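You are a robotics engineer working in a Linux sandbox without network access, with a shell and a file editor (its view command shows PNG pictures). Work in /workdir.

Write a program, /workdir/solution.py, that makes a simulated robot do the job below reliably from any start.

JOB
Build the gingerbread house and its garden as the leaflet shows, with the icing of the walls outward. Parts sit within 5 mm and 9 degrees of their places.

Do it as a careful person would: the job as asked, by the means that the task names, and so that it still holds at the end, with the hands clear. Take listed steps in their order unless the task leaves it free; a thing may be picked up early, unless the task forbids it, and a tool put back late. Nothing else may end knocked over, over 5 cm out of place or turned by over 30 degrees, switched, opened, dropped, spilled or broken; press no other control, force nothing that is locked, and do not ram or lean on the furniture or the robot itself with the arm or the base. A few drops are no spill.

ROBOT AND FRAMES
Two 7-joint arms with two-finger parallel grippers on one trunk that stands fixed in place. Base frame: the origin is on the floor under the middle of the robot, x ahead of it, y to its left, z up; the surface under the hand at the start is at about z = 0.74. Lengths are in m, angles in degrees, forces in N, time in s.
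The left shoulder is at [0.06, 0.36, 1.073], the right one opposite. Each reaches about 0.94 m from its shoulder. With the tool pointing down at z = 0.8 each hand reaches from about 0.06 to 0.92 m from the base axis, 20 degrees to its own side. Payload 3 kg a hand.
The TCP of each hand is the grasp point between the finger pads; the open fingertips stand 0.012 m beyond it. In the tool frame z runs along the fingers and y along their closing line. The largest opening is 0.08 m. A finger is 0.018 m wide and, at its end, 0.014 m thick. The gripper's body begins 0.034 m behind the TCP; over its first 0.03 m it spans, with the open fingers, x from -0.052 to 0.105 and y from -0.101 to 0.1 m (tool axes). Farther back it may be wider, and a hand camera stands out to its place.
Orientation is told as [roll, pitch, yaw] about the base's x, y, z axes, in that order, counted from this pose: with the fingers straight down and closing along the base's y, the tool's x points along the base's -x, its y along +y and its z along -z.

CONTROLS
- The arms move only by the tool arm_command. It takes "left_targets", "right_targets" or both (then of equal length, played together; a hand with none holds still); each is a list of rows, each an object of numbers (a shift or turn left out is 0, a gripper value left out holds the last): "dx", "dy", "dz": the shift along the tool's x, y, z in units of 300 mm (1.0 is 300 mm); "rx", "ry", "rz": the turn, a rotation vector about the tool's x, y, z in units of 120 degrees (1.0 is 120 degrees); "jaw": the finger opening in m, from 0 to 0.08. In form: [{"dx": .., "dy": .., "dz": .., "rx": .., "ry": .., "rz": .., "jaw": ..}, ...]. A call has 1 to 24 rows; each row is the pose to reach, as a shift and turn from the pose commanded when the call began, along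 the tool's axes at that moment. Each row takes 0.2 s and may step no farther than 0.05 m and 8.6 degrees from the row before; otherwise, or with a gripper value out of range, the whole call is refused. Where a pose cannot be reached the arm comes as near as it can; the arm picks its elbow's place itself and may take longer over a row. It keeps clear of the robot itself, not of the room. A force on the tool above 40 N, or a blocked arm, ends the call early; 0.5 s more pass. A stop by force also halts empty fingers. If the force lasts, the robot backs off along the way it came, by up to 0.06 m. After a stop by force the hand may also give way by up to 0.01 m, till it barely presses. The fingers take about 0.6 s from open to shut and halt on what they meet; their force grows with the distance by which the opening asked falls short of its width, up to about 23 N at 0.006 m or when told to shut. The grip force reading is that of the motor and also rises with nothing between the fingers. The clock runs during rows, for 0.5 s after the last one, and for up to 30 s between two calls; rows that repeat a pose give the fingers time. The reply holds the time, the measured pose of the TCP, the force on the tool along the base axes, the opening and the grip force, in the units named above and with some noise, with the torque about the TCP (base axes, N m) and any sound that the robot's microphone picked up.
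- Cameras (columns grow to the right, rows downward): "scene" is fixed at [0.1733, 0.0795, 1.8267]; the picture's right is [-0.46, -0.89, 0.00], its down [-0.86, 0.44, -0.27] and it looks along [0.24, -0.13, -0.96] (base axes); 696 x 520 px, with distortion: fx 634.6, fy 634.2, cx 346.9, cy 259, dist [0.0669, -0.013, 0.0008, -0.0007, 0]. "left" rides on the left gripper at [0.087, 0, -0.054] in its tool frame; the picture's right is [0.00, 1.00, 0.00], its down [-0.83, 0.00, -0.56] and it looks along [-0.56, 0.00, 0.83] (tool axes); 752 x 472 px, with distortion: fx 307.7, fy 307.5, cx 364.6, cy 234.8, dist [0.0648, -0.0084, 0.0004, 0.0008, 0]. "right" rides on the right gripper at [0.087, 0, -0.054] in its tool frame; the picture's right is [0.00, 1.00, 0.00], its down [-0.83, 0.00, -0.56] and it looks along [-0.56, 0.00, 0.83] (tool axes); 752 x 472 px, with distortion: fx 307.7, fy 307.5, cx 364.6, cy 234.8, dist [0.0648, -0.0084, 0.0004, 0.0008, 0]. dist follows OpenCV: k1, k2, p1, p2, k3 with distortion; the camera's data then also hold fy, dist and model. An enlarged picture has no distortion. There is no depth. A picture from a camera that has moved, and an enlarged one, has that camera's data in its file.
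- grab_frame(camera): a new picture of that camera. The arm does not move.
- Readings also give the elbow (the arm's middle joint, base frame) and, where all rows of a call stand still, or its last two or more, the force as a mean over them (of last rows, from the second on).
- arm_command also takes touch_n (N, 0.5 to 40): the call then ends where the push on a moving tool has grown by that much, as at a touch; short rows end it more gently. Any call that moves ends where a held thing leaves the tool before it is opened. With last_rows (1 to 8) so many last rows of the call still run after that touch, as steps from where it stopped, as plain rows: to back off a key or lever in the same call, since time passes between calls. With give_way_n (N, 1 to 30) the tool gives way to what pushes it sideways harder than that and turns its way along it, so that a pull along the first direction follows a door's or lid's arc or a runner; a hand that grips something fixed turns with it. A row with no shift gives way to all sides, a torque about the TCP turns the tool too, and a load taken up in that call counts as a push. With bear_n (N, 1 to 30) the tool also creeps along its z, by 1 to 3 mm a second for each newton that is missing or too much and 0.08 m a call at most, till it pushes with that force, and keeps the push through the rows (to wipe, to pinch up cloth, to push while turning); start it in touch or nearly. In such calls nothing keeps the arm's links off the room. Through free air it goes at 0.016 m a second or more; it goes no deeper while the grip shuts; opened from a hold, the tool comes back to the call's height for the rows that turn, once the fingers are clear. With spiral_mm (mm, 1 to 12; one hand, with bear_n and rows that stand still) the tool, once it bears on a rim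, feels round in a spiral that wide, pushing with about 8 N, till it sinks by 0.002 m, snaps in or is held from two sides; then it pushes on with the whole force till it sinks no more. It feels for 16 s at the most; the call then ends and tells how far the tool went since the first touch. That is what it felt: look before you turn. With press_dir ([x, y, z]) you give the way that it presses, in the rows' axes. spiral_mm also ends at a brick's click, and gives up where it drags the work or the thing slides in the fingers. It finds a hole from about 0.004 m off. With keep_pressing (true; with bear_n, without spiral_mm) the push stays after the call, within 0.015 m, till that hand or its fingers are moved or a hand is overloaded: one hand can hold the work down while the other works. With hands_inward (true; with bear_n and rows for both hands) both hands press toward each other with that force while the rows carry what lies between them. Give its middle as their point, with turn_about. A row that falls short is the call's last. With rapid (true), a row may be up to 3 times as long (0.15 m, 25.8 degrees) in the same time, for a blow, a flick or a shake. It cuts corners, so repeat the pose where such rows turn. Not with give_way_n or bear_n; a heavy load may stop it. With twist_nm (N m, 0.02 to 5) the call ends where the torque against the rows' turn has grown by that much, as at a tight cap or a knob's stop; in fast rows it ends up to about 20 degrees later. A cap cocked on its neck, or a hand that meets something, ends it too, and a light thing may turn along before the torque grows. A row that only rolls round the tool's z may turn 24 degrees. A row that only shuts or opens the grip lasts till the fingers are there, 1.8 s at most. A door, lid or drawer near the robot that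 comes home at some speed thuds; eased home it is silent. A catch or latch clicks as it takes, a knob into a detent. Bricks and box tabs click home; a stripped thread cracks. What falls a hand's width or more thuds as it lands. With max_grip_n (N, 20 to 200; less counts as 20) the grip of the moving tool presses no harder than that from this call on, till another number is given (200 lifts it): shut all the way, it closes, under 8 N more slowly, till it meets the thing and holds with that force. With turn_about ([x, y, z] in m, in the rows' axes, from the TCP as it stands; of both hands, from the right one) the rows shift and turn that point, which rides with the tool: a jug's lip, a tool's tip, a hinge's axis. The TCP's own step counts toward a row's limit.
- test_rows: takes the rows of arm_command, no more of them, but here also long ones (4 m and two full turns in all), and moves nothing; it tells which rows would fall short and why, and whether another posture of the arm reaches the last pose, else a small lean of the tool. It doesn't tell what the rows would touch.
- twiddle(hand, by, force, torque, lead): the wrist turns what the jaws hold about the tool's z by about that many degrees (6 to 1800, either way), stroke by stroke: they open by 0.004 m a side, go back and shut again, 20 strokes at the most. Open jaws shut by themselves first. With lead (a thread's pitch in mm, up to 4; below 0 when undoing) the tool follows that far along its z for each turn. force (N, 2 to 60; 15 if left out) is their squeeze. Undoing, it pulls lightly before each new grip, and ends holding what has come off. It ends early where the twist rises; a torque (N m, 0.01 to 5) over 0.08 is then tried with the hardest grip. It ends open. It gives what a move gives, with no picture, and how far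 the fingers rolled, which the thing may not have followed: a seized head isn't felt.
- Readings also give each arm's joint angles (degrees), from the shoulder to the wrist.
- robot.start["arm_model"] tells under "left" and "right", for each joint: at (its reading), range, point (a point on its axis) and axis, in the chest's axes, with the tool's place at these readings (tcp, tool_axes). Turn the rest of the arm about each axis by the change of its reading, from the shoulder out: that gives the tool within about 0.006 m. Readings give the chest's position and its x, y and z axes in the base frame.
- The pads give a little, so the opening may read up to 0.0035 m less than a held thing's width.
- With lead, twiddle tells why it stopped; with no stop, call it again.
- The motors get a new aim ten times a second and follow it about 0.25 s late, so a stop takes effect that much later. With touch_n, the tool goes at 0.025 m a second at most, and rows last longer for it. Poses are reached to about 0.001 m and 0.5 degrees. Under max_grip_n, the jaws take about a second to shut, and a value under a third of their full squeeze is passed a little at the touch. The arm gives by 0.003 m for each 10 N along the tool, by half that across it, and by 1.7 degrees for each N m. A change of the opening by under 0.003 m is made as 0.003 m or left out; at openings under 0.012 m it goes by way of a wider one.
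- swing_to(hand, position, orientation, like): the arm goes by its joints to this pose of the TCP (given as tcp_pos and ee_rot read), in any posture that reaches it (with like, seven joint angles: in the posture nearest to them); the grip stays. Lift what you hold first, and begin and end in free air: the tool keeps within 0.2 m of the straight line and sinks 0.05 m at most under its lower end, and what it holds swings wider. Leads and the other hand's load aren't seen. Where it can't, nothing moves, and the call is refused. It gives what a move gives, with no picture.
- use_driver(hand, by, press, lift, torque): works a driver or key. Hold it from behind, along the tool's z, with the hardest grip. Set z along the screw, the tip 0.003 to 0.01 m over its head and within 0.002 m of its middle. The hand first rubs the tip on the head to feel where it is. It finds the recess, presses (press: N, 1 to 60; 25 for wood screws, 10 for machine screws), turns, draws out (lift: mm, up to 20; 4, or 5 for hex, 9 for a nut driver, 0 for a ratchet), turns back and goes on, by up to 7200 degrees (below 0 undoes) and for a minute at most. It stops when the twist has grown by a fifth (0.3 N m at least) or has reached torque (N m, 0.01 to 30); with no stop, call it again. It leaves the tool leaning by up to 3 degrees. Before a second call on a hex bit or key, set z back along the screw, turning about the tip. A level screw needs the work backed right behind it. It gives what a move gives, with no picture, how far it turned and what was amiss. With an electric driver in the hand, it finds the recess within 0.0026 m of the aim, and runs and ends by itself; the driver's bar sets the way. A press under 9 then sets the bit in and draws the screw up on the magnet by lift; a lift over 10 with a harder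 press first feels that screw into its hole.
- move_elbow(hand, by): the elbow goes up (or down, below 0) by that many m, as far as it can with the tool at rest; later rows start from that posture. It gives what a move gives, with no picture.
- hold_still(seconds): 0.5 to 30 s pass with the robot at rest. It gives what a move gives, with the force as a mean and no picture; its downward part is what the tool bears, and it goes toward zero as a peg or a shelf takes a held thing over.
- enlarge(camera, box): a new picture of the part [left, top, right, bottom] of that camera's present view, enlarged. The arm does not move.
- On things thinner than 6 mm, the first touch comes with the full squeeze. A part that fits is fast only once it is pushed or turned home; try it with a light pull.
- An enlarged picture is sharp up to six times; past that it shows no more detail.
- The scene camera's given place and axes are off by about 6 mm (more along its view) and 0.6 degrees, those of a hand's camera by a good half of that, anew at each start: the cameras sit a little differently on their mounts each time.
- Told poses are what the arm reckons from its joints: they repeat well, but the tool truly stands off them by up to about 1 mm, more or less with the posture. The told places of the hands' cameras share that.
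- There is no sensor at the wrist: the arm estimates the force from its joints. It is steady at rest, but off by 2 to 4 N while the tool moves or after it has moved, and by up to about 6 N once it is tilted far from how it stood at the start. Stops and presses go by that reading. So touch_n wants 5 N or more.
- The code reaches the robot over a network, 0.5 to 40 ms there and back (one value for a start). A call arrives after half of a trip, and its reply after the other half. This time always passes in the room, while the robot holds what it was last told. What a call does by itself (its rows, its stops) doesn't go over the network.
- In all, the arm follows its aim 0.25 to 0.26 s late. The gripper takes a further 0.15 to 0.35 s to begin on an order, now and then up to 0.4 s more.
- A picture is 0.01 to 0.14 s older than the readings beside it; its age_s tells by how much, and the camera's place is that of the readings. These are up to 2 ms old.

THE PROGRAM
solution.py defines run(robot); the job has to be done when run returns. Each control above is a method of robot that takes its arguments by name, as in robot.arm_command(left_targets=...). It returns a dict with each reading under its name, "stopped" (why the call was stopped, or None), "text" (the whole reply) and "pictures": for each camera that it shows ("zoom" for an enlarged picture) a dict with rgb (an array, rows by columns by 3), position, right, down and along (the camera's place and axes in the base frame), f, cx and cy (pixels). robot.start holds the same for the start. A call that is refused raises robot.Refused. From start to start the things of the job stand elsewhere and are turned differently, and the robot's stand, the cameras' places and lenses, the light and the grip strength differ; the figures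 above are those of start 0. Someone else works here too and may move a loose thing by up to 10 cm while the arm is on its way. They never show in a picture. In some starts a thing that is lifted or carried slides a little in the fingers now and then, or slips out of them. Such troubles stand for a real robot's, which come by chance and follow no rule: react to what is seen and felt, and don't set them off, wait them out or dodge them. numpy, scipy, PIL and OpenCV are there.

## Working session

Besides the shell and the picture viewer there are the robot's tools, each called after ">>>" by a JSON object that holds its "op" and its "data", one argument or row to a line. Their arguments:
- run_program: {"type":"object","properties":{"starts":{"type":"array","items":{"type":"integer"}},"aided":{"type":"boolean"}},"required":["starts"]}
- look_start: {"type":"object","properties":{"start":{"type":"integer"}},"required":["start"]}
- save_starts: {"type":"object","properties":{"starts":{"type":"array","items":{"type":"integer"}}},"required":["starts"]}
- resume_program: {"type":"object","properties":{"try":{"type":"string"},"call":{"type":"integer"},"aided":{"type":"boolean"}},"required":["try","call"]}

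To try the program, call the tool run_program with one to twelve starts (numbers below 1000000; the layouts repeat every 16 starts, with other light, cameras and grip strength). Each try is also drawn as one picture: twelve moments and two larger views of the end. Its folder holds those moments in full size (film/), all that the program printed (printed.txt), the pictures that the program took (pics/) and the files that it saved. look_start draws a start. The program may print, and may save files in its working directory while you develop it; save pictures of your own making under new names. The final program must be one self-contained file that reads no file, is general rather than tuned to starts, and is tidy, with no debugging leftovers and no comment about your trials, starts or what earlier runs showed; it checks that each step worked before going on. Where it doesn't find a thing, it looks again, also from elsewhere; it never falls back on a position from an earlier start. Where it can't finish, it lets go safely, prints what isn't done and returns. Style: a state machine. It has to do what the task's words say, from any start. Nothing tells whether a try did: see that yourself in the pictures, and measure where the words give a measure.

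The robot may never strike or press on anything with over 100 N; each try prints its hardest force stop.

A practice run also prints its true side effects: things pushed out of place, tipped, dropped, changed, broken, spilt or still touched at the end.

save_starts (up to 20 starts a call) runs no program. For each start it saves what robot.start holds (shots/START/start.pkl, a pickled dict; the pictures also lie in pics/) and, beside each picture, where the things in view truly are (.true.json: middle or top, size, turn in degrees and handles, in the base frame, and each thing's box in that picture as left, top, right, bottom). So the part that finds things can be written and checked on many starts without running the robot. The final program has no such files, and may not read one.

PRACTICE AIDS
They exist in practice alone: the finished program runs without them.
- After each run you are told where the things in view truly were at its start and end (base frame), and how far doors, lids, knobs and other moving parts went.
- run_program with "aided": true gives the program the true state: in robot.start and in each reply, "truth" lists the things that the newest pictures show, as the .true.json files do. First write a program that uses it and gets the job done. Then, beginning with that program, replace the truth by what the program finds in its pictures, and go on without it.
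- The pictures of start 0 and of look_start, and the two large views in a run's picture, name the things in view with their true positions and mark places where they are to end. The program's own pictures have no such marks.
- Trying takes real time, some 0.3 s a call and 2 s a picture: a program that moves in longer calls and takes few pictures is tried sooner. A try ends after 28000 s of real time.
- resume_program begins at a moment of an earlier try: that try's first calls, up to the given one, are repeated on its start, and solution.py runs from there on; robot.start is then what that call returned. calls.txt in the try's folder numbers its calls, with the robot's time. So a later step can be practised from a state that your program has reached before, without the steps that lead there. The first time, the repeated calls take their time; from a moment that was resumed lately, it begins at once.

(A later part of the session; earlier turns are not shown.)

```bash
cd /workdir; cat dev/src/40_parts.py
```

```text
# ---------------------------------------------------------------------------------------- parts

Hold = namedtuple("Hold", "tool width cost")
Kind = namedtuple("Kind", "name shape holds spins depth drops rests layings", defaults=(None,))
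Step = namedtuple("Step", "kind goal entry_turn aside", defaults=(0, 0))


def distance_to(bodies, points):
    """How far the points stay from the bodies, at the least; below zero where they reach into them."""
    return min((moved(inverse(body.pose), points) @ planes[:, :3].T + planes[:, 3]).max(1).min()
               for body in bodies for planes in body.shape.planes)


def sunk_share(bodies, points):
    """The share of the points that lie well inside the bodies."""
    return np.any([(moved(inverse(body.pose), points) @ planes[:, :3].T + planes[:, 3]).max(1) < -2
                   for body in bodies for planes in body.shape.planes], 0).mean()


def hand_bodies(tool, opening):
    return [Body(PALM, tool)] + [Body(FINGER, tool @ side @ frame((0, opening / 2, 0))) for side in (np.eye(4), HALF_TURN)]


def holds(shape, width, places, tilts=(0,), plane=np.eye(4), contact=None):
    """Poses of the tool in the part's frame, closing along the y of the plane.

    Places are (x, z, cost) in that plane.  With a line of contact, a hold costs more the less of it the pads cover.
    """
    found = []
    for (x, z, cost), tilt, side in itertools.product(places, tilts, (np.eye(4), HALF_TURN)):
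        tool = plane @ frame((x, 0, z), ry=tilt) @ DOWN @ side
        covered = 12.0
        if contact is not None:
            line = moved(inverse(tool) @ plane, np.linspace(*contact, 21))
            covered = ((np.abs(line[:, 0]) < 8.5) & (np.abs(line[:, 2] - 2.5) < 9)).mean() * norm(line[0] - line[-1])
        palm, *fingers = hand_bodies(tool, width + 5)
        if covered > 3.5 and distance_to([palm], shape.skin) > 5 and distance_to(fingers, shape.skin) > 1:
            found.append(Hold(tool, width, cost + 2.5 * ramp(covered, 10, 3)))
    return found


def both_ways(shape, width, places, tilts, plane, contact=None):
    """Like holds, and the same mirrored in x."""
    return [hold for sign in (1, -1) for hold in holds(
        shape, width, [(sign * x, z, cost) for x, z, cost in places], [sign * tilt for tilt in tilts], plane, contact)]


@cache
def chance_holds(shape):
    """Holds between opposite faces, drawn at random, for a part that lies so that none of its own holds will do."""
    random, count, found = np.random.default_rng(0), 24000 // len(shape.spins), []
    faces = np.vstack([hull.points[hull.simplices] for hull in shape.hulls])
    areas = norm(np.cross(faces[:, 1] - faces[:, 0], faces[:, 2] - faces[:, 0]))
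    index = random.choice(len(faces), count, p=areas / areas.sum())
    points = np.einsum("sc,sck->sk", random.dirichlet((1, 1, 1), count), faces[index])
    normals = np.vstack([hull.equations[:, :3] for hull in shape.hulls])[index]
    enter, leave = np.swapaxes([crossing(planes, points, normals) for planes in shape.planes], 0, 1)
    near, far = np.where(enter < leave, enter, 0).min(0), np.where(enter < leave, leave, 0).max(0)
    for middle, closing, width in zip(points + normals * (near + far)[:, None] / 2, normals, far - near):
        tool, across = np.eye(4), unit(np.cross(closing, random.normal(size=3)))
        tool[:3, :3], on_pad = np.c_[across, closing, np.cross(across, closing)], random.uniform((-6, 0, -2), (6, 0, 9.5))
        tool[:3, 3] = middle - tool[:3, :3] @ on_pad
        x, y, z = moved(inverse(tool), shape.skin).T
        if 3 < width < 72 and z.min() > -29 and not (np.abs(y[(np.abs(x) < 10) & (z < 15)]) > width / 2 + 1.2).any():
            lever = norm(np.cross(shape.core.mean(0) - middle, closing))
            found.append(Hold(tool, width, 1 + lever / 20 + 2 * ramp(on_pad[2], 6.5, 9.5) + ramp(abs(on_pad[0]), 3, 6)))
    return found


def resting(shape, pose):
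    """The pose, raised or lowered so that the shape touches the ground."""
    return raised(pose, -moved(pose, shape.corners)[:, 2].min())


def gumdrop_kind(name, shape):
    """A gumdrop that is laid down aslant falls on its foot, or else on its side."""
    axis = ((0, 0, 1), (0, 0, 16))
    grips = (holds(shape, 17.5, [(x, z, x / 8) for x in (0, 4) for z in (15, 18, 21)], (0,), contact=axis)
             + holds(shape, 17.5, [(x, z, x / 20) for x in (0, 4, 7) for z in (15, 18, 21)], (20, 30, 36, 42, 48), contact=axis)
             + holds(shape, 17.5, [(7.5, z, 0.3) for z in (9, 12, 15)], (42, 48, 55, 62, 70, 90, 135), contact=axis)
             + holds(shape, 17.5, [(9.5, 14, 0.8)], (55, 62, 70), contact=axis)
             + holds(shape, 17.5, [(0, 2, 0.5), (4, 2, 1)], (135, 155, 180), contact=axis)
             + holds(shape, 20, [(x, 6, 1) for x in (0, 4)], plane=frame((0, 0, 10), rx=90)))
    return Kind(name, shape, grips, shape.spins, 6, ((0.8, 0), (2, 0.3), (3.5, 1.5)),
                *([resting(shape, frame(ry=tilt)) for tilt in tilts] for tilts in ((0, 91.8, 180), (0, 24, 91.8, 130))))


ONE_WAY = np.eye(4)[None]
ACROSS = frame(rz=90)
SLOT_DROPS = ((1.5, 0), (5, 0.3), (8, 0.8))
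RETURN_DROPS = ((0.8, 0), (4, 1), (8, 2))
LYING_PLATE = (frame((0, 0, 4), rx=90), frame((0, 0, 4), rx=-90))


def plate_kind(name, shape, heights, foot, tilts=(0,), spins=ONE_WAY, depth=14, drops=SLOT_DROPS):
    """A plate is held by its faces at one of the heights; if it has fallen over, by its foot's width and height."""
    grips = holds(shape, 8, [(0, z, 0.4 * rank) for rank, z in enumerate(heights)], tilts)
    grips += both_ways(shape, foot[0], [(9.5, foot[1], 0), (11, foot[1], 1.5)], (90,), ACROSS)
    return Kind(name, shape, grips, spins, depth, drops, LYING_PLATE)


FRONT_GABLE = plate_kind("front gable", GABLE, (70, 76), (60, -11.5), (0, 15, -15))
BACK_GABLE = FRONT_GABLE._replace(name="back gable")
SIDE_WALL = plate_kind("side wall", WALL, (44, 48, 52), (48, -11.5))
TREE_FOOT = plate_kind("lower tree half", LOWER_TREE, (38, 42, 48), (28, -11.5), (0, 15, -15), LOWER_TREE.spins)
TREE_TOP = plate_kind("upper tree half", UPPER_TREE, (62, 65, 68, 71, 74), (62, 1), (0, 15, -15), UPPER_TREE.spins, 33,
                      ((5, 0), (9, 0.2), (13, 0.4), (17, 0.8), (21, 1.5)))
FENCE_PANEL = plate_kind("fence", FENCE, (18, 22, 26, 29, 32), (44, -11.5), (0, 15, -15, 30, -30, 45, -45))
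ROOF_PANEL = Kind("roof panel", ROOF,
                  holds(ROOF, 20, [(0, 22, 0)]) + holds(ROOF, 20, [(0, 22, 1)], plane=ACROSS)
                  + holds(ROOF, 20, [(0, 24, 1.2)], (18, -18, 35, -35)),
                  ROOF.spins, 0, ((2.0, 0),), (frame(),), [resting(ROOF, frame(rx=tilt)) for tilt in (0, 25, 50, 70)])
SUGAR_STICK = Kind("sugar stick", STICK,
                   holds(STICK, 14, [(x, z, cost + abs(z) / 25) for x, cost in ((6, 0), (7.5, 0.6), (9, 2))
                                     for z in (0, -20, 20, -40, 40)], (90,))
                   + holds(STICK, 14, [(9.5, z, 1.5 + abs(z) / 25) for z in (0, -20, 20, -40, 40)], (62, 118)),
                   STICK.spins, 0, ((2.5, 0), (4.5, 0.4), (6.5, 1.5)), (frame((0, 0, 7), ry=90),))
CANDY_CANE = Kind("candy cane", CANE,
                  holds(CANE, 9.8, [(4, 48, 0), (8, 54, 0.1), (12, 55, 0.3), (17, 54, 0.5), (12, 60, 0.9)], (0, 15, -15, 30, -30))
                  + both_ways(CANE, 33.8, [(0, 47, 0.5)], (10, 20, 30), frame((12, 0, 0), rz=90))
                  + both_ways(CANE, 33.8, [(8.5, 44, 2), (11.5, 45, 3)], (45, 90), frame((12, 0, 0), rz=90))
                  + both_ways(CANE, 9.8, [(8.7, z, 2.5) for z in (-6, 10, 24)], (90,), ACROSS),
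                  ONE_WAY, 14, SLOT_DROPS, (frame((0, 0, 4.9), rx=90), frame((0, 0, 4.9), rx=-90)))
LOLLY = Kind("lollipop", LOLLIPOP,
             holds(LOLLIPOP, 10, [(0, 3, 0), (4, 4, 0.3), (-4, 4, 0.3)], (0, 20, -20, 35, -35, 50, -50, 65, -65, 80, -80))
             + both_ways(LOLLIPOP, 29.3, [(0, 0, 0), (9, 0, 0), (11.7, 1, 0), (11.7, 2.5, 0)], (40, 50, 60, 90), ACROSS,
                         ((-5, 0, 0), (5, 0, 0)))
             + [hold for turn, aside in ((25, 0), (45, 1), (60, 5)) for sign in (1, -1)
                for hold in both_ways(LOLLIPOP, 29.3, [(9, aside, 0.5 + aside / 4)], (90,), frame(ry=sign * turn) @ ACROSS)]
             + [hold for roll in (79, 90, 101)
                for hold in both_ways(LOLLIPOP, 4.4, [(9.5, z, 1.5) for z in (-27, -38, -48)], (90,), frame(rz=roll))],
             LOLLIPOP.spins, 14, ((0, 0), (4, 1), (8, 2)), (frame((0, 0, 5), rx=90), frame((0, 0, 15), ry=77.2)))
RED_DROP = gumdrop_kind("red gumdrop", RED_GUMDROP)
GREEN_DROP = gumdrop_kind("green gumdrop", GREEN_GUMDROP)

# The steps of the leaflet, in the base's frame: x to the right as seen from the garden, y to the back.
# The icing of a plate is on its -y face.  A side wall comes down askew, since it only just fits between the gables.
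# A roof panel is let go a little nearer to the ridge, from where it slides against the lips of the gables.
STEPS = [Step(FRONT_GABLE, frame((0, -16, 0))), Step(BACK_GABLE, frame((0, 76, 0), rz=180)),
         Step(SIDE_WALL, frame((42, 30, 0), rz=90), 28), Step(SIDE_WALL, frame((-42, 30, 0), rz=-90), 28),
         Step(ROOF_PANEL, frame((-30.7, 30, 75.1), ry=-35), aside=2.2),
         Step(ROOF_PANEL, frame((30.7, 30, 75.1), ry=35), aside=-2.2),
         Step(SUGAR_STICK, frame((0, 30, 102), rx=90)),
         Step(TREE_FOOT, frame((108, 44, 0))), Step(TREE_FOOT, frame((-108, 44, 0))),
         Step(TREE_TOP, frame((108, 44, 0), rz=90)), Step(TREE_TOP, frame((-108, 44, 0), rz=90)),
         Step(LOLLY, frame((-116, -38, 44.3))),
         Step(CANDY_CANE, frame((-62, -52, 0), rz=180)), Step(CANDY_CANE, frame((62, -52, 0))),
         Step(RED_DROP, frame((-21, -52, -6))), Step(GREEN_DROP, frame((21, -52, -6))),
         Step(GREEN_DROP, frame((-21, -90, -6))), Step(RED_DROP, frame((21, -90, -6))),
         Step(FENCE_PANEL, frame((98, -90, 0))), Step(FENCE_PANEL, frame((-98, -90, 0)))]
PEGGED = (CANDY_CANE, LOLLY)
HOUSE = (0, 30, 0)

# Where the kit keeps its parts, in the frames of the rack and of the board.  Parts with no place lie loose.
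RACK_PARTS = [(FRONT_GABLE, frame((42, 55, 0))), (BACK_GABLE, frame((-42, 110, 0))),
              (TREE_TOP, frame((70, 110, -14))), (TREE_TOP, frame((-70, 55, -14)))]
RACK_PARTS += [(kind, frame((x, y, 0))) for kind, y in ((SIDE_WALL, 0), (TREE_FOOT, -55), (FENCE_PANEL, -110))
               for x in (53, -53)]
BOARD_PARTS = [(CANDY_CANE, frame((-80, -65.5, 0), ry=3)), (CANDY_CANE, frame((56, -65.5, 0), ry=3)),
               (ROOF_PANEL, None), (ROOF_PANEL, None), (SUGAR_STICK, None), (LOLLY, frame((0, -65.5, 44.8))),
               (RED_DROP, None), (RED_DROP, None), (GREEN_DROP, None), (GREEN_DROP, None)]


class Part(Body):
    """A part of the kit: where it is believed to be, the slab that it stands in and the step that it has done.

    While it is lost, its trace is where something of its colour was last seen.
    """

    def __init__(self, kind, slab, pose):
        super().__init__(kind.shape, pose)
        self.kind, self.slab, self.step, self.trace, self.detours = kind, slab, None, None, 0

    @property
    def marks(self):
        return moved(self.pose, self.shape.core)

    @property
    def foot(self):
        """The end of the part that goes into a hole; else its middle."""
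        return moved(self.pose, (0, 0, self.shape.corners[:, 2].min())) if self.kind.depth else self.centre

    @property
    def mouth(self):
        """The part's axes, at the height of the top of the slab that it stands in."""
        return shifted(self.pose, self.pose[:3, 2] * (self.slab.pose[2, 3] - self.pose[2, 3]))

    @property
    def pegged(self):
        return any(self.kind is kind for kind in PEGGED)

    def tipped(self, share):
        """The part's pose on the ground at the origin, when it has fallen by a share of the way to its nearest rest."""
        ups = (np.array(self.kind.rests)[:, None] @ self.kind.spins)[..., 2, :3].reshape(-1, 3) @ self.pose[:3, :3].T
        turn = Rotation.align_vectors([UP], [UP + share * (ups[np.argmax(ups[:, 2])] - UP)])[0].as_rotvec(degrees=True)
        return resting(self.kind.shape, twist(np.r_[0, 0, 0, turn]) @ shifted(self.pose, -self.marks.mean(0)))

    def layings(self):
        """The poses in which the part may be laid down: those of its kind, then ones from which it falls to rest."""
        return [*(self.kind.layings or self.kind.rests), *map(self.tipped, (0.65, 0.35, 0))]


def swivelled(pose, views, scene):
    """The lollipop's pose, turned about its head to where the views show the streak of its stick."""
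    poses = pose @ twist(np.outer(range(0, 360, 2), (0, 0, 0, 0, 1, 0)))
    scores = sum(view.streaks(moved(poses, np.outer(range(-18, -56, -2), UP)), scene) for view in views)
    return poses[np.argmax(ndimage.gaussian_filter1d(scores, 1.5, mode="wrap"))]


def refine(kind, pose, views, scene, floor, again=True):
    """The best fit of a loose part near a pose; where the part could rest flat on the ground, that is preferred."""
    shape, free = kind.shape, fit(Body(kind.shape, pose), views, scene)
    turn, sink, doubt = (181, 15, 0.2) if shape.radius < 20 else (25, 7, 0.05)
    centre, rests, scores = moved(free.pose, shape.centre), [], [(free.quality - doubt, free)]
    options = [frame(rz=yaw) @ rest for rest in kind.rests for yaw in range(0, 360, 5)]
    for rest in sorted(options, key=lambda option: difference(shape, option, free.pose)[1]):
        if difference(shape, rest, free.pose)[1] < turn and all(difference(shape, rest, old)[1] > 40 for old in rests):
            rests.append(rest)
    for rest, level in itertools.product(rests, np.unique(floor(centre + box((-4, 4), (-4, 4), (0,))))):
        middle = moved(rest, shape.centre)
        if abs(level + middle[2] - centre[2]) < sink:
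            rest = shifted(rest, np.r_[centre[:2] - middle[:2], level])
            found = fit(Body(shape, rest), views, scene, (5, 5, 0.6, 0.3, 0.3, 25), (5, 3.5, 2, 1.5),
                        frame(moved(rest, shape.centre)))
            scores.append((found.quality - 0.1 * (rest[2, 2] < -0.9), found))
    best = max(scores, key=lambda pair: pair[0])[1]
    if again and difference(shape, best.pose, free.pose)[0] > 2.5:
        return refine(kind, best.pose, views, scene, floor, False)
    return best
```

```bash
cd /workdir; ls runs/044_start59 | head -20; for s in 44 50 59; do echo == $s; python dev/sum.py 044 | awk -v s="== 044_start$s" '$0==s{f=1;next} /^==/{f=0} f' | grep -E '^(11|6|-1)@' | cut -c1-700; done; cat dev/debug.py
```

```text
calls.txt
film
film.png
log.txt
pics
printed.txt
rec.pkl
solution.py
== 44
6@442: r5.2 detour(lollipop) DROPPED lollipop [ 566. -301.  844.] [CARR: dropped on purpose] r4.8 MEASURE@492[ 1.3 -0.8 1.2 -1.1 1. 2.4]  [0.8 0.4]s-0.2
11@957: l9.3 detour(lollipop in hole) DROPPED lollipop [599. -91. 923.] SOUND 980 ['heard: thud'] [CARR: dropped on purpose] SEARCH@984 #584fit_=0.00 #585fit_=0.00 DRAG@1006 drag(lollipop [-80.  -7.] cost -8.4 way [0. 0.] tool [ 600.  -136.4  786.7    0.4   -0.5   55. ]) stop(DR1014) #596refi=0.12 #597refi=0.12 l8.2 relay MEASURE@1070[-2.8 -0.2 -0.1 0.5 -6.2 1.1]  [1.6 3.3]s0.5
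-1@1659: front gable: no longer in its place side wall: no longer in its place lollipop: no longer in its place
11@1943: l1.2 DROPPED lollipop [562. 114. 899.] [CARR: dropped on purpose] SEARCH@1967 #1235fit_=0.00 #1236fit_=0.00 #1238refi=0.42 #1239refi=0.41 SEARCH@1990 #1244fit_=0.00 #1245fit_=0.00 DRAG@2010 push(lollipop [-128.  -10.] cost -10.5 way [0. 0.] tool [566.  147.9 769.7  10.8  -3.7 -84.9]) stop(DR2018) DRAG@2041 drag(lollipop [-112.   -9.] cost -10.6 way [0. 0.] tool [ 524.2  141.1  782.3   -0.1   -0.9 -102.3]) stop(DR2049) stop(DR2051) DRAG@2074 drag(lollipop [-128.  -10.] cost -10.7 way [0. 0.] tool [519.5 144.6 782.5   0.   -1.4 -51.5]) stop(DR2083) #1260refi=0.00 #1261refi=0.00 #1262fit_=0.00 #1263fit_=0.00 DRAG@2109 drag(lollipop [-128.  -10.] cost -10.6 way [0. 0.] tool [511.  140.5
== 50
6@343: r4.7 DROPPED sugar stick [ 597. -121.  894.] [CARR: dropped on purpose] SEARCH@365 #245fit_=0.47 DRAG@381 drag(sugar stick [96. -2.] cost -5.9 way [0. 0.] tool [ 591.2 -232.   773.     7.9    0.5   83.5]) stop(DR388) #256fit_=0.49 #257fit_=0.47 r5.4  [0.5 0.3]s-0.0
11@630: r8.6 relay MEASURE@666[ 0.4 -0.9 2.1 0.3 2. 0.3] stop(SE684) [VERI: does not sit in its place] l1.7 MEASURE@726[ 2.5 -0.1 1.1 -0. 4. 1.4] stop(SE744) [VERI: does not sit in its place] #479refi=0.45 #480refi=0.31 #481refi=0.31 #483refi=0.10 l10.1 detour(lollipop in hole) REF787 REF789 REF791 REF793 MEASURE@801[0. 0. 0. 0. 0. 0.] #505fit_=0.01 SEARCH@842 #516fit_=0.00 #517fit_=0.05 #519refi=0.33 #521refi=0.49 #523refi=0.39 l6.5 chance REF871 REF871 REF871 REF871 REF871 REF871 REF872 REF872 REF872 REF872 REF872 REF872 [CARR: no free way for the left arm] REF872 REF872 REF872 REF872 REF872 REF872 REF872 REF872 REF872 REF872 REF872 REF872 REF873 REF873 REF873 REF873 REF873 REF873 REF873 R
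== 59
6@408: r5.0 DROPPED sugar stick [ 558. -203.  866.] SOUND 426 ['heard: thud'] [CARR: dropped on purpose] SEARCH@430 r14.5  [0.7 0.2]s0.0
11@802: cpu37.0 l9.1 relay stop(PI821 arm_command row 3 (left hand): the held thing left the tool; the commanded pose is now the) [PICK: the fingers closed to 2 mm] r12.8 relay stop(PI843 arm_command row 2 (right hand): the held thing left the tool; the commanded pose is now th) MEASURE@862[ 1.3 -0. -1.2 -0.5 4.9 1. ] [VERI: does not sit in its place] #597fit_=0.40 r1.2 MEASURE@922[-2.7 0.3 1.3 -0.1 -4.8 0.4] stop(SE940) stop(SE941) [SEAT: was held up 16 mm over its place] MEASURE@945[-2.2 0. 0.7 0.3 -3. -2.2]  [2.8 5.6]s-0.1
-1@1565: lollipop: no longer in its place
11@1599: #1057refi=0.01 #1059refi=0.08 #1060refi=0.08 r6.7 detour(lollipop) DROPPED lollipop [ 607. -152.  860.] [CARR: dropped on purpose] SEARCH@1619 #1063fit_=0.03 #1064fit_=0.00 #1068refi=0.28 DRAG@1636 drag(lollipop [   2. -144.] cost -0.9 way [0. 0.] tool [ 607.4 -171.7  783.4    4.1   -8.9  108.5]) stop(DR1645) #1071refi=0.00 #1072fit_=0.00 #1073fit_=0.00 #1077refi=0.49 DRAG@1668 drag(lollipop [   2. -144.] cost 2.1 way [0. 0.] tool [ 607.6 -172.   781.6    4.1   -8.9  108.5]) #1080appr=0.45 stop(DR1677) #1082refi=0.00 #1083fit_=0.05 #1084fit_=0.00 DRAG@1700 drag(lollipop [   2. -144.] cost 1.6 way [0. 0.] tool [ 611.5 -169.2  782.8    2.1  -34.4  106.8]) #1091appr=0.37 #1093refi=0.17
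# ---- development only
import pickle, time, traceback, sys, warnings
warnings.filterwarnings('ignore',message='Gimbal')
_LOG=open('log.txt','w',buffering=1); _REC=[]; _VIEWS={}; _N=[0]; _JOB=[None]; _TRUTH=[[]]; _STATE=['']
_NAMES={id(v):k for k,v in list(globals().items()) if isinstance(v,Shape)}
np.set_printoptions(precision=1,suppress=True,linewidth=200)
def _py(T): return np.r_[T[:3,3],Rotation.from_matrix(T[:3,:3]).as_euler('xyz',degrees=True)]
def _log(*a): print(*a,file=_LOG)
def _idx(j): return -1 if j is None or j.step is None else [s is j.step for s in STEPS].index(True)
def _pack(bs): return [(_NAMES[id(b.shape)],b.pose.copy()) for b in bs]
_sq=Shape.squashed; _KEEP=[]
def _squashed(self,axis,ratio):
    n=_sq(self,axis,ratio); _NAMES[id(n)]=_NAMES[id(self)]; _KEEP.append(n); n.sq=(axis.copy(),ratio); return n
Shape.squashed=_squashed
_call=Rig.call
def _rcall(self,control,**kw):
    _N[0]+=1
    try: r=_call(self,control,**kw)
    except Setback as e:
        _N[0]-=1; _log('   REFUSED',_N[0],str(e)[:100],{k:np.round(v,3).tolist() if k!='hand' else v for k,v in kw.items() if 'targets' not in k},[a.joints.tolist() for a in self.arms]); raise
    if r.get('truth'): _TRUTH[0]=r['truth']
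    if r.get('stopped'): _log('   STOP',_N[0],control,r['stopped'][:200].replace('stopped in row','row'),[np.round(r[h+'_wrist_force'],1) for h in('left','right')])
    snd=[l for l in r.get('text','').split('\n') if 'sound' in l.lower() or 'heard' in l.lower()]
    if snd: _log('   SOUND',_N[0],snd)
    return r
Rig.call=_rcall
_look=Arm.look
def _alook(self,*a,**k):
    v=_look(self,*a,**k); v.n=_N[0]; v.arm=self; v.truth=_TRUTH[0]; return v
Arm.look=_alook
_fit=fit
def fit(body,views,scene,*a,**k):
    f=_fit(body,views,scene,*a,**k); who=sys._getframe(1).f_code.co_name
    if who=='refine': _RF.append(f); return f
    if who=='fit_either': who=sys._getframe(2).f_code.co_name
    if who=='<genexpr>': who='rival'
    if who!='fits' and not (who=='rival' and f.quality<.5): _note(who,body,views,scene,f)
    return f
def _note(who,body,views,scene,f):
    nm=_NAMES[id(body.shape)]; c=moved(f.pose,body.shape.centre)
    _REC.append(dict(who=who,step=_idx(_JOB[0]),state=_STATE[0],name=nm,sq=getattr(body.shape,'sq',None),start=body.pose.copy(),pose=f.pose,q=f.quality,scene=_pack(scene),
        views=[dict(n=v.n,pose=v.pose.copy(),focus=v.focus,middle=v.middle,lens=v.lens,hands=_pack(v.hands),gain=v.arm.gain) for v in views]))
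    P=moved(f.pose,body.shape.corners); mid=(P.min(0)+P.max(0))/2
    tr=[(np.array(t['centre'])*1000-mid,t.get('tilt')) for t in views[-1].truth if 'centre' in t and norm(np.array(t['centre'])*1000-mid)<9 and who!='anchor'][:1]
    _log(f'   #{len(_REC)-1} {who} {nm} v{[v.n for v in views]} q={f.quality:.2f}/{f.last:.2f} s{f.support:.0f} d={offset(body.pose,f.pose)}',*(['T',*tr[0]] if tr else []))
_refine=refine; _RF=[]
def refine(kind,pose,views,scene,floor,again=True):
    _RF.clear(); f=_refine(kind,pose,views,scene,floor,again); _note('refine',Body(kind.shape,pose),views,scene,f)
    _log('      at',_py(f.pose),'rivals',[(round(float(g.quality),2),round(float(angle(g.pose[:3,2],f.pose[:3,2])))) for g in sorted(_RF,key=lambda g:-g.quality) if angle(g.pose[:3,2],f.pose[:3,2])>30][:2]); return f
_pry=World.pry
def _wpry(self,part):
    _log('   NOTE pry',part.kind.name,part.trace.round()); _pry(self,part); _log('   pried',part.pose is not None)
World.pry=_wpry
_face=World.face
def _wface(self,part,views):
    p=part.pose; _face(self,part,views)
    if part.pose is not p: _log('   NOTE FLIPPED',part.kind.name)
World.face=_wface
def _wrap(name):
    m=getattr(Job,name)
    def w(self):
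        _JOB[0]=self; _STATE[0]=name; t=time.process_time(); n=_N[0]
        if name!='next': _log(f'{_idx(self)} {name.upper()} call {n} clock {self.world.rig.readings["clock"]:.0f}')
        try: r=m(self)
        except Setback as e:
            _log('   SETBACK',e); raise
        finally:
            if time.process_time()-t>3: _log(f'   cpu {time.process_time()-t:.1f}')
        if name=='plan' and r is State.PICK:
            p=self.route; _log(f'   {self.part.kind.name} {p.arm.name} cost {p.cost:.1f} w {p.hold.width} hold {_py(p.hold.tool@DOWN)} gap {p.pick.gap} tool {_py(p.pick.tool@DOWN)}')
            if not any(p.hold is h for h in self.part.kind.holds) or p.pick.way[:2].any() or p.relay: _log(f'   NOTE {"chance "*(not any(p.hold is h for h in self.part.kind.holds))}{"lean "*bool(p.pick.way[:2].any())}{"relay"*bool(p.relay)}')
            if not p.target.step: _log(f'   NOTE detour({self.part.kind.name}{" in hole" if p.target.slab else ""})')
        if name=='pick' and r in(State.CARRY,State.HAND_OVER): _log(f'   opening {self.arm.opening:.1f} squeeze {self.arm.squeeze:.0f} width {self.route.hold.width}')
        if name=='carry': _log(f'   cost {self.stance.cost:.1f} gap {self.stance.gap} drop {self.stance.drop} height {self.height} tool {_py(self.stance.tool@DOWN)}')
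        if name=='verify': _log('   placed',np.round(difference(self.part.shape,self.part.pose,self.world.base.pose@self.step.goal),1),'short',round(self.short,1))
        if name=='measure': _log('   held',offset(inverse(self.route.hold.tool),self.arm.held))
        if name=='next' and _idx(self)>=_STOP: return State.PARK
        if r is State.PARK and name!='inspect' and self.step is not None and _SKIP and not (self.arm and self.arm.load):
            _log('   NOTE SKIPPED'); _SKIPS.append(1); self.candidates()[0].step=self.step; self.inspections=9
            for k in {0:(4,5,6),1:(4,5,6),4:(5,6),5:(6,)}.get(_idx(self),()):
                if any(s is STEPS[k] for s in self.steps_left()): [p for p in self.world.unbuilt() if p.kind is STEPS[k].kind][0].step=STEPS[k]
            if len(_SKIPS)<4: return State.NEXT
        return r
    setattr(Job,name,w)
_STOP=99; _SKIP=True; _SKIPS=[]; Job.PATIENCE=9
for _s in State:
    if _s is not State.DONE: _wrap(_s.name.lower())
_print=print
def print(*a,**k):
    if k: _print(*a,**k)
    elif 'longer' in str(a[0]): _log('   NOTE',*a)
def run(robot):
    try: Job(robot).run()
    except Exception:
        _log(traceback.format_exc()); _print(traceback.format_exc()[-600:])
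    finally:
        j=_JOB[0]; _log('END calls',_N[0],'cpu',round(time.process_time()))
        pickle.dump(dict(rec=_REC,parts=[(p.kind.name,p.pose,p.step is not None) for p in j.world.parts],slabs=_pack([s for s in j.world.slabs if s.pose is not None]),leaflets=_pack(j.world.leaflets),
            arms=[(a.mount,a.shift,a.gain) for a in j.world.arms],start=dict(robot.start),homes=[p.slab is not None for p in j.world.parts]),open('rec.pkl','wb'))

_drag=Strategy.drag
def _sdrag(self,part,*without):
    d=_drag(self,part,*without)
    if d and sys._getframe(1).f_code.co_name=='drag': _log(f'   NOTE {"drag" if d.push[2] else "push"}({part.kind.name} {d.shift[:2].round()} cost {d.stance.cost:.1f} way {d.stance.way[:2]} tool {_py(d.stance.tool@DOWN)})')
    return d
Strategy.drag=_sdrag
```

```bash
cd /workdir; cat dev/src/50_arm.py
```

```text
# ----------------------------------------------------------------------------------------- arms

class Setback(Exception):
    """A step did not go as planned."""


class Chain:
    """The joints of an arm: where they put the tool, and which of their angles put it at a pose."""

    EASE = np.array([0, 10, 0, 110, 0, 65, -45.0])
    GIVE = np.array([100, 80, 80, 80, 110, 90, 170.0])
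    SEEDS = np.array([(q3 / -2, 15, q3, 110, q5, 65, q7) for q3, q5 in ((0, 0), (50, -70), (-50, 70), (30, 70), (-30, -70))
                      for q7 in (-160, -45, 70)])

    def __init__(self, model, chest, side):
        self.side, self.zero = side, np.array(model["at"])
        self.low, self.high = np.array(model["range"]).T
        self.axes = unit(np.array(model["axis"])) @ chest[:3, :3].T
        self.points = moved(chest, 1000 * np.array(model["point"]))
        self.tool = chest @ told_pose(model["tcp"], model["tool_axes"])
        self.crosses = np.cross(np.eye(3), self.axes[:, None])

    def forward(self, joints):
        """The tool's poses, and the points and axes of the joints, for rows of joint angles."""
        turns = np.radians(joints - self.zero)[..., None, None]
        turns = np.eye(3) + np.sin(turns) * self.crosses + (1 - np.cos(turns)) * (self.crosses @ self.crosses)
        pose, points, axes = np.tile(np.eye(4), (len(joints), 1, 1)), [], []
        for k in range(7):
            points.append(pose[:, :3, :3] @ self.points[k] + pose[:, :3, 3])
            axes.append(pose[:, :3, :3] @ self.axes[k])
            pose[:, :3, :3] = pose[:, :3, :3] @ turns[:, k]
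            pose[:, :3, 3] = points[k] - pose[:, :3, :3] @ self.points[k]
        return pose @ self.tool, np.stack(points, 1), np.stack(axes, 1)

    def strain(self, joints):
        """How awkward each posture is."""
        room = np.minimum(joints - self.low, self.high - joints)
        return (((joints - self.EASE) / self.GIVE) ** 2 + 3 * ramp(room, 28, 0) ** 2).sum(-1)

    def solve(self, goal, joints, relax):
        """Steers rows of joint angles to the pose, easing their strain if told to; also tells which got there."""
        for left in range(30 if relax else 10, -1, -1):
            pose, points, axes = self.forward(joints)
            slopes = np.concatenate([np.cross(axes, pose[:, None, :3, 3] - points) / 300, axes], 2)
            miss = np.c_[(goal[:3, 3] - pose[:, :3, 3]) / 300,
                         Rotation.from_matrix(goal[:3, :3] @ pose[:, :3, :3].transpose(0, 2, 1)).as_rotvec()]
            square = slopes.transpose(0, 2, 1) @ slopes
            drift = np.zeros_like(joints)
            if relax and left > 4:
                nudge = np.eye(7) * 0.5
                drift = np.clip(6 * (self.strain(joints[:, None] - nudge) - self.strain(joints[:, None] + nudge)), -0.2, 0.2)
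            step = np.linalg.solve(square + 0.002 * np.eye(6), miss[..., None] - slopes.transpose(0, 2, 1) @ drift[..., None])
            step = np.degrees((slopes @ step)[..., 0] + drift)
            joints = np.clip(joints + step / np.maximum(np.abs(step).max(1, keepdims=True) / 25, 1), self.low + 3, self.high - 3)
        return joints, (norm(miss) < 0.004) & (np.linalg.eigvalsh(square)[:, 0] > 0.07 ** 2)

    def follow(self, joints, goal):
        """The posture that an arm would come to on a straight way to the goal, or None."""
        joints, reached = self.solve(goal, joints[None], False)
        return joints[0] if reached[0] else None

    def spheres(self, joints):
        """Balls that hold the arm from the elbow to the flange, as centres for each posture, and radii.

        The forearm bulges out to one side of the wrist.
        """
        pose, points, axes = self.forward(joints)
        elbow, wrist, bulge = points[:, 3], points[:, 4], -self.side * axes[:, 5]
        centres = [elbow + share * (wrist - elbow) for share in (0, 0.25, 0.5, 0.75, 1)]
        centres += [wrist + out * bulge - back * axes[:, 4] for out, back in ((80, 0), (78, 65), (62, 125))]
        centres = np.concatenate([np.stack(centres, 1), moved(pose, [(0, 0, -255), (0, 0, -215), (0, 0, -150)])], 1)
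        return centres, np.array([110, 95, 80, 75, 72, 58, 50, 48, 50, 62, 60.0])


def told_pose(position, axes):
    pose = frame(1000 * np.array(position))
    pose[:3, :3] = Rotation.from_matrix(np.array(axes).T).as_matrix()
    return pose


class Rig:
    """The robot, its latest readings and its two arms."""

    def __init__(self, robot):
        self.robot, self.readings = robot, robot.start
        self.arms = [Arm(self, "left"), Arm(self, "right")]

    def call(self, control, **arguments):
        try:
            reply = getattr(self.robot, control)(**arguments)
        except self.robot.Refused as refusal:
            raise Setback(f"{control} was refused: {refusal}") from refusal
        if "left_tcp_pos" in reply:
            self.readings = reply
        return reply


class Arm:
    """One arm with its gripper and its camera.

    Its load is the part that it holds, at the pose held in the tool's frame.  Its mishaps are the poses
    of the tool at which something has gone wrong in the present step.
    """

    def __init__(self, rig, name):
        self.rig, self.name, self.side = rig, name, 1 if name == "left" else -1
        start = rig.readings
        self.chain = Chain(start["arm_model"][name], told_pose(start["chest position"], start["chest axes"]), self.side)
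        self.picture = start["pictures"][name]
        self.shift, self.gain = np.zeros(3), np.ones(3)
        self.load, self.held, self.pinched, self.mishaps = None, None, 0.0, []
        self.mount = inverse(self.tool) @ told_pose(self.picture["position"],
                                                    [self.picture[axis] for axis in ("right", "down", "along")])

    def reading(self, name):
        return np.array(self.rig.readings[f"{self.name}_{name}"], float)

    @property
    def tool(self):
        return frame(1000 * self.reading("tcp_pos") + self.shift, *self.reading("ee_rot")) @ DOWN

    @property
    def joints(self):
        return self.reading("joint angles")

    @property
    def opening(self):
        return 1000 * float(self.reading("grip_width"))

    @property
    def squeeze(self):
        return float(self.reading("gripper_force"))

    @property
    def other(self):
        return self.rig.arms[self.side > 0]

    def command(self, rows, **options):
        return self.rig.call("arm_command", **{f"{self.name}_targets": rows}, **options)["stopped"]

    def grip(self, opening):
        """Sets the opening.  The force limit is lifted near the shut end, where it would make the jaws hunt."""
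        self.command([{"jaw": float(np.clip(opening, 0, 80)) / 1000}] * 3, max_grip_n=20 if opening > 10 else 200)

    def pinch(self, width):
        """Closes on a thing of this width just firmly enough to carry it, since the parts are soft or brittle."""
        self.grip(width - (3.7 if width > 12 else 2.45))
        if self.squeeze < (6.5 if 12 > width and self.opening > width - 0.8 else 3.5):
            self.grip(width - 6.7)
        self.pinched = self.opening

    def gripping(self):
        """Whether something is still between the fingers.  A grip that has gone slack is tightened first."""
        if self.squeeze < 2.5 and self.opening > self.pinched - 2.5:
            self.grip(self.opening - 5)
        return self.squeeze > 1.5 and self.opening > self.pinched - 2.5

    def stands_at(self, goal):
        miss = offset(self.tool, goal)
        return norm(miss[:3]) < 5 and norm(miss[3:]) < 3

    def rows(self, goal, pace, lead=None):
        """The rows of a straight move to the goal; with a lead, the first row goes to that pose."""
        first, last = np.zeros(6) if lead is None else offset(self.tool, lead), offset(self.tool, goal)
        count = int(np.ceil(max(norm((last - first)[:3]) / pace, norm((last - first)[3:]) / 6, 1)))
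        steps = np.linspace(first, last, count + 1)[lead is None:] / (300, 300, 300, 120, 120, 120)
        return [dict(zip(("dx", "dy", "dz", "rx", "ry", "rz"), step.tolist())) for step in steps]

    def glide(self, goal, pace=20.0, touch=None, lead=None):
        """Moves straight to the goal, by pace in each row.  Returns whether nothing stopped it."""
        for _ in range(8):
            rows = self.rows(goal, pace, lead)
            if self.command(rows[:24], **({"touch_n": touch} if touch else {})):
                return False
            if len(rows) <= 24:
                break
            lead = None
        return True

    def move(self, goal, pace=20.0, touch=None):
        """Like glide, where the way should be free."""
        if not (self.glide(goal, pace, touch) and self.stands_at(goal)):
            raise Setback(f"the {self.name} hand was held up")

    def swing(self, joints):
        """Swings to a posture.  Returns whether the robot knew a way there."""
        goal = self.chain.forward(joints[None])[0][0]
        turn = Rotation.from_matrix((goal @ DOWN)[:3, :3]).as_euler("xyz", degrees=True)
        try:
            reply = self.rig.call("swing_to", hand=self.name, position=((goal[:3, 3] - self.shift) / 1000).tolist(),
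                                  orientation=turn.tolist(), like=joints.tolist())
        except Setback:
            return False
        if reply["stopped"]:
            raise Setback(f"the {self.name} arm was stopped: {reply['stopped']}")
        return True

    def camera(self, tool):
        """The camera as it would stand with the tool at a pose."""
        return Camera(self.picture, tool @ self.mount,
                      hand_bodies(tool, self.opening) + hand_bodies(self.other.tool, self.other.opening))

    def look(self, point=None, radius=None):
        """Takes a picture; with a point, an enlarged one that shows the given radius round it."""
        self.rig.call("hold_still", seconds=0.5)
        camera, picture = self.camera(self.tool), None
        if point is not None:
            half = max(radius * camera.focus[0] / norm(point - camera.origin), camera.size[1] / 8)
            half = half * camera.size / camera.size[1]
            if half[1] < camera.size[1] / 2.6:
                middle = np.clip(camera.project(point)[0], half, camera.size - half)
                window = np.r_[middle - half, middle + half].astype(int).tolist()
                picture = self.rig.call("enlarge", camera=self.name, box=window)["pictures"]["zoom"]
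        picture = picture or self.rig.call("grab_frame", camera=self.name)["pictures"][self.name]
        return View(picture, camera.pose, camera.hands, self.gain)
```

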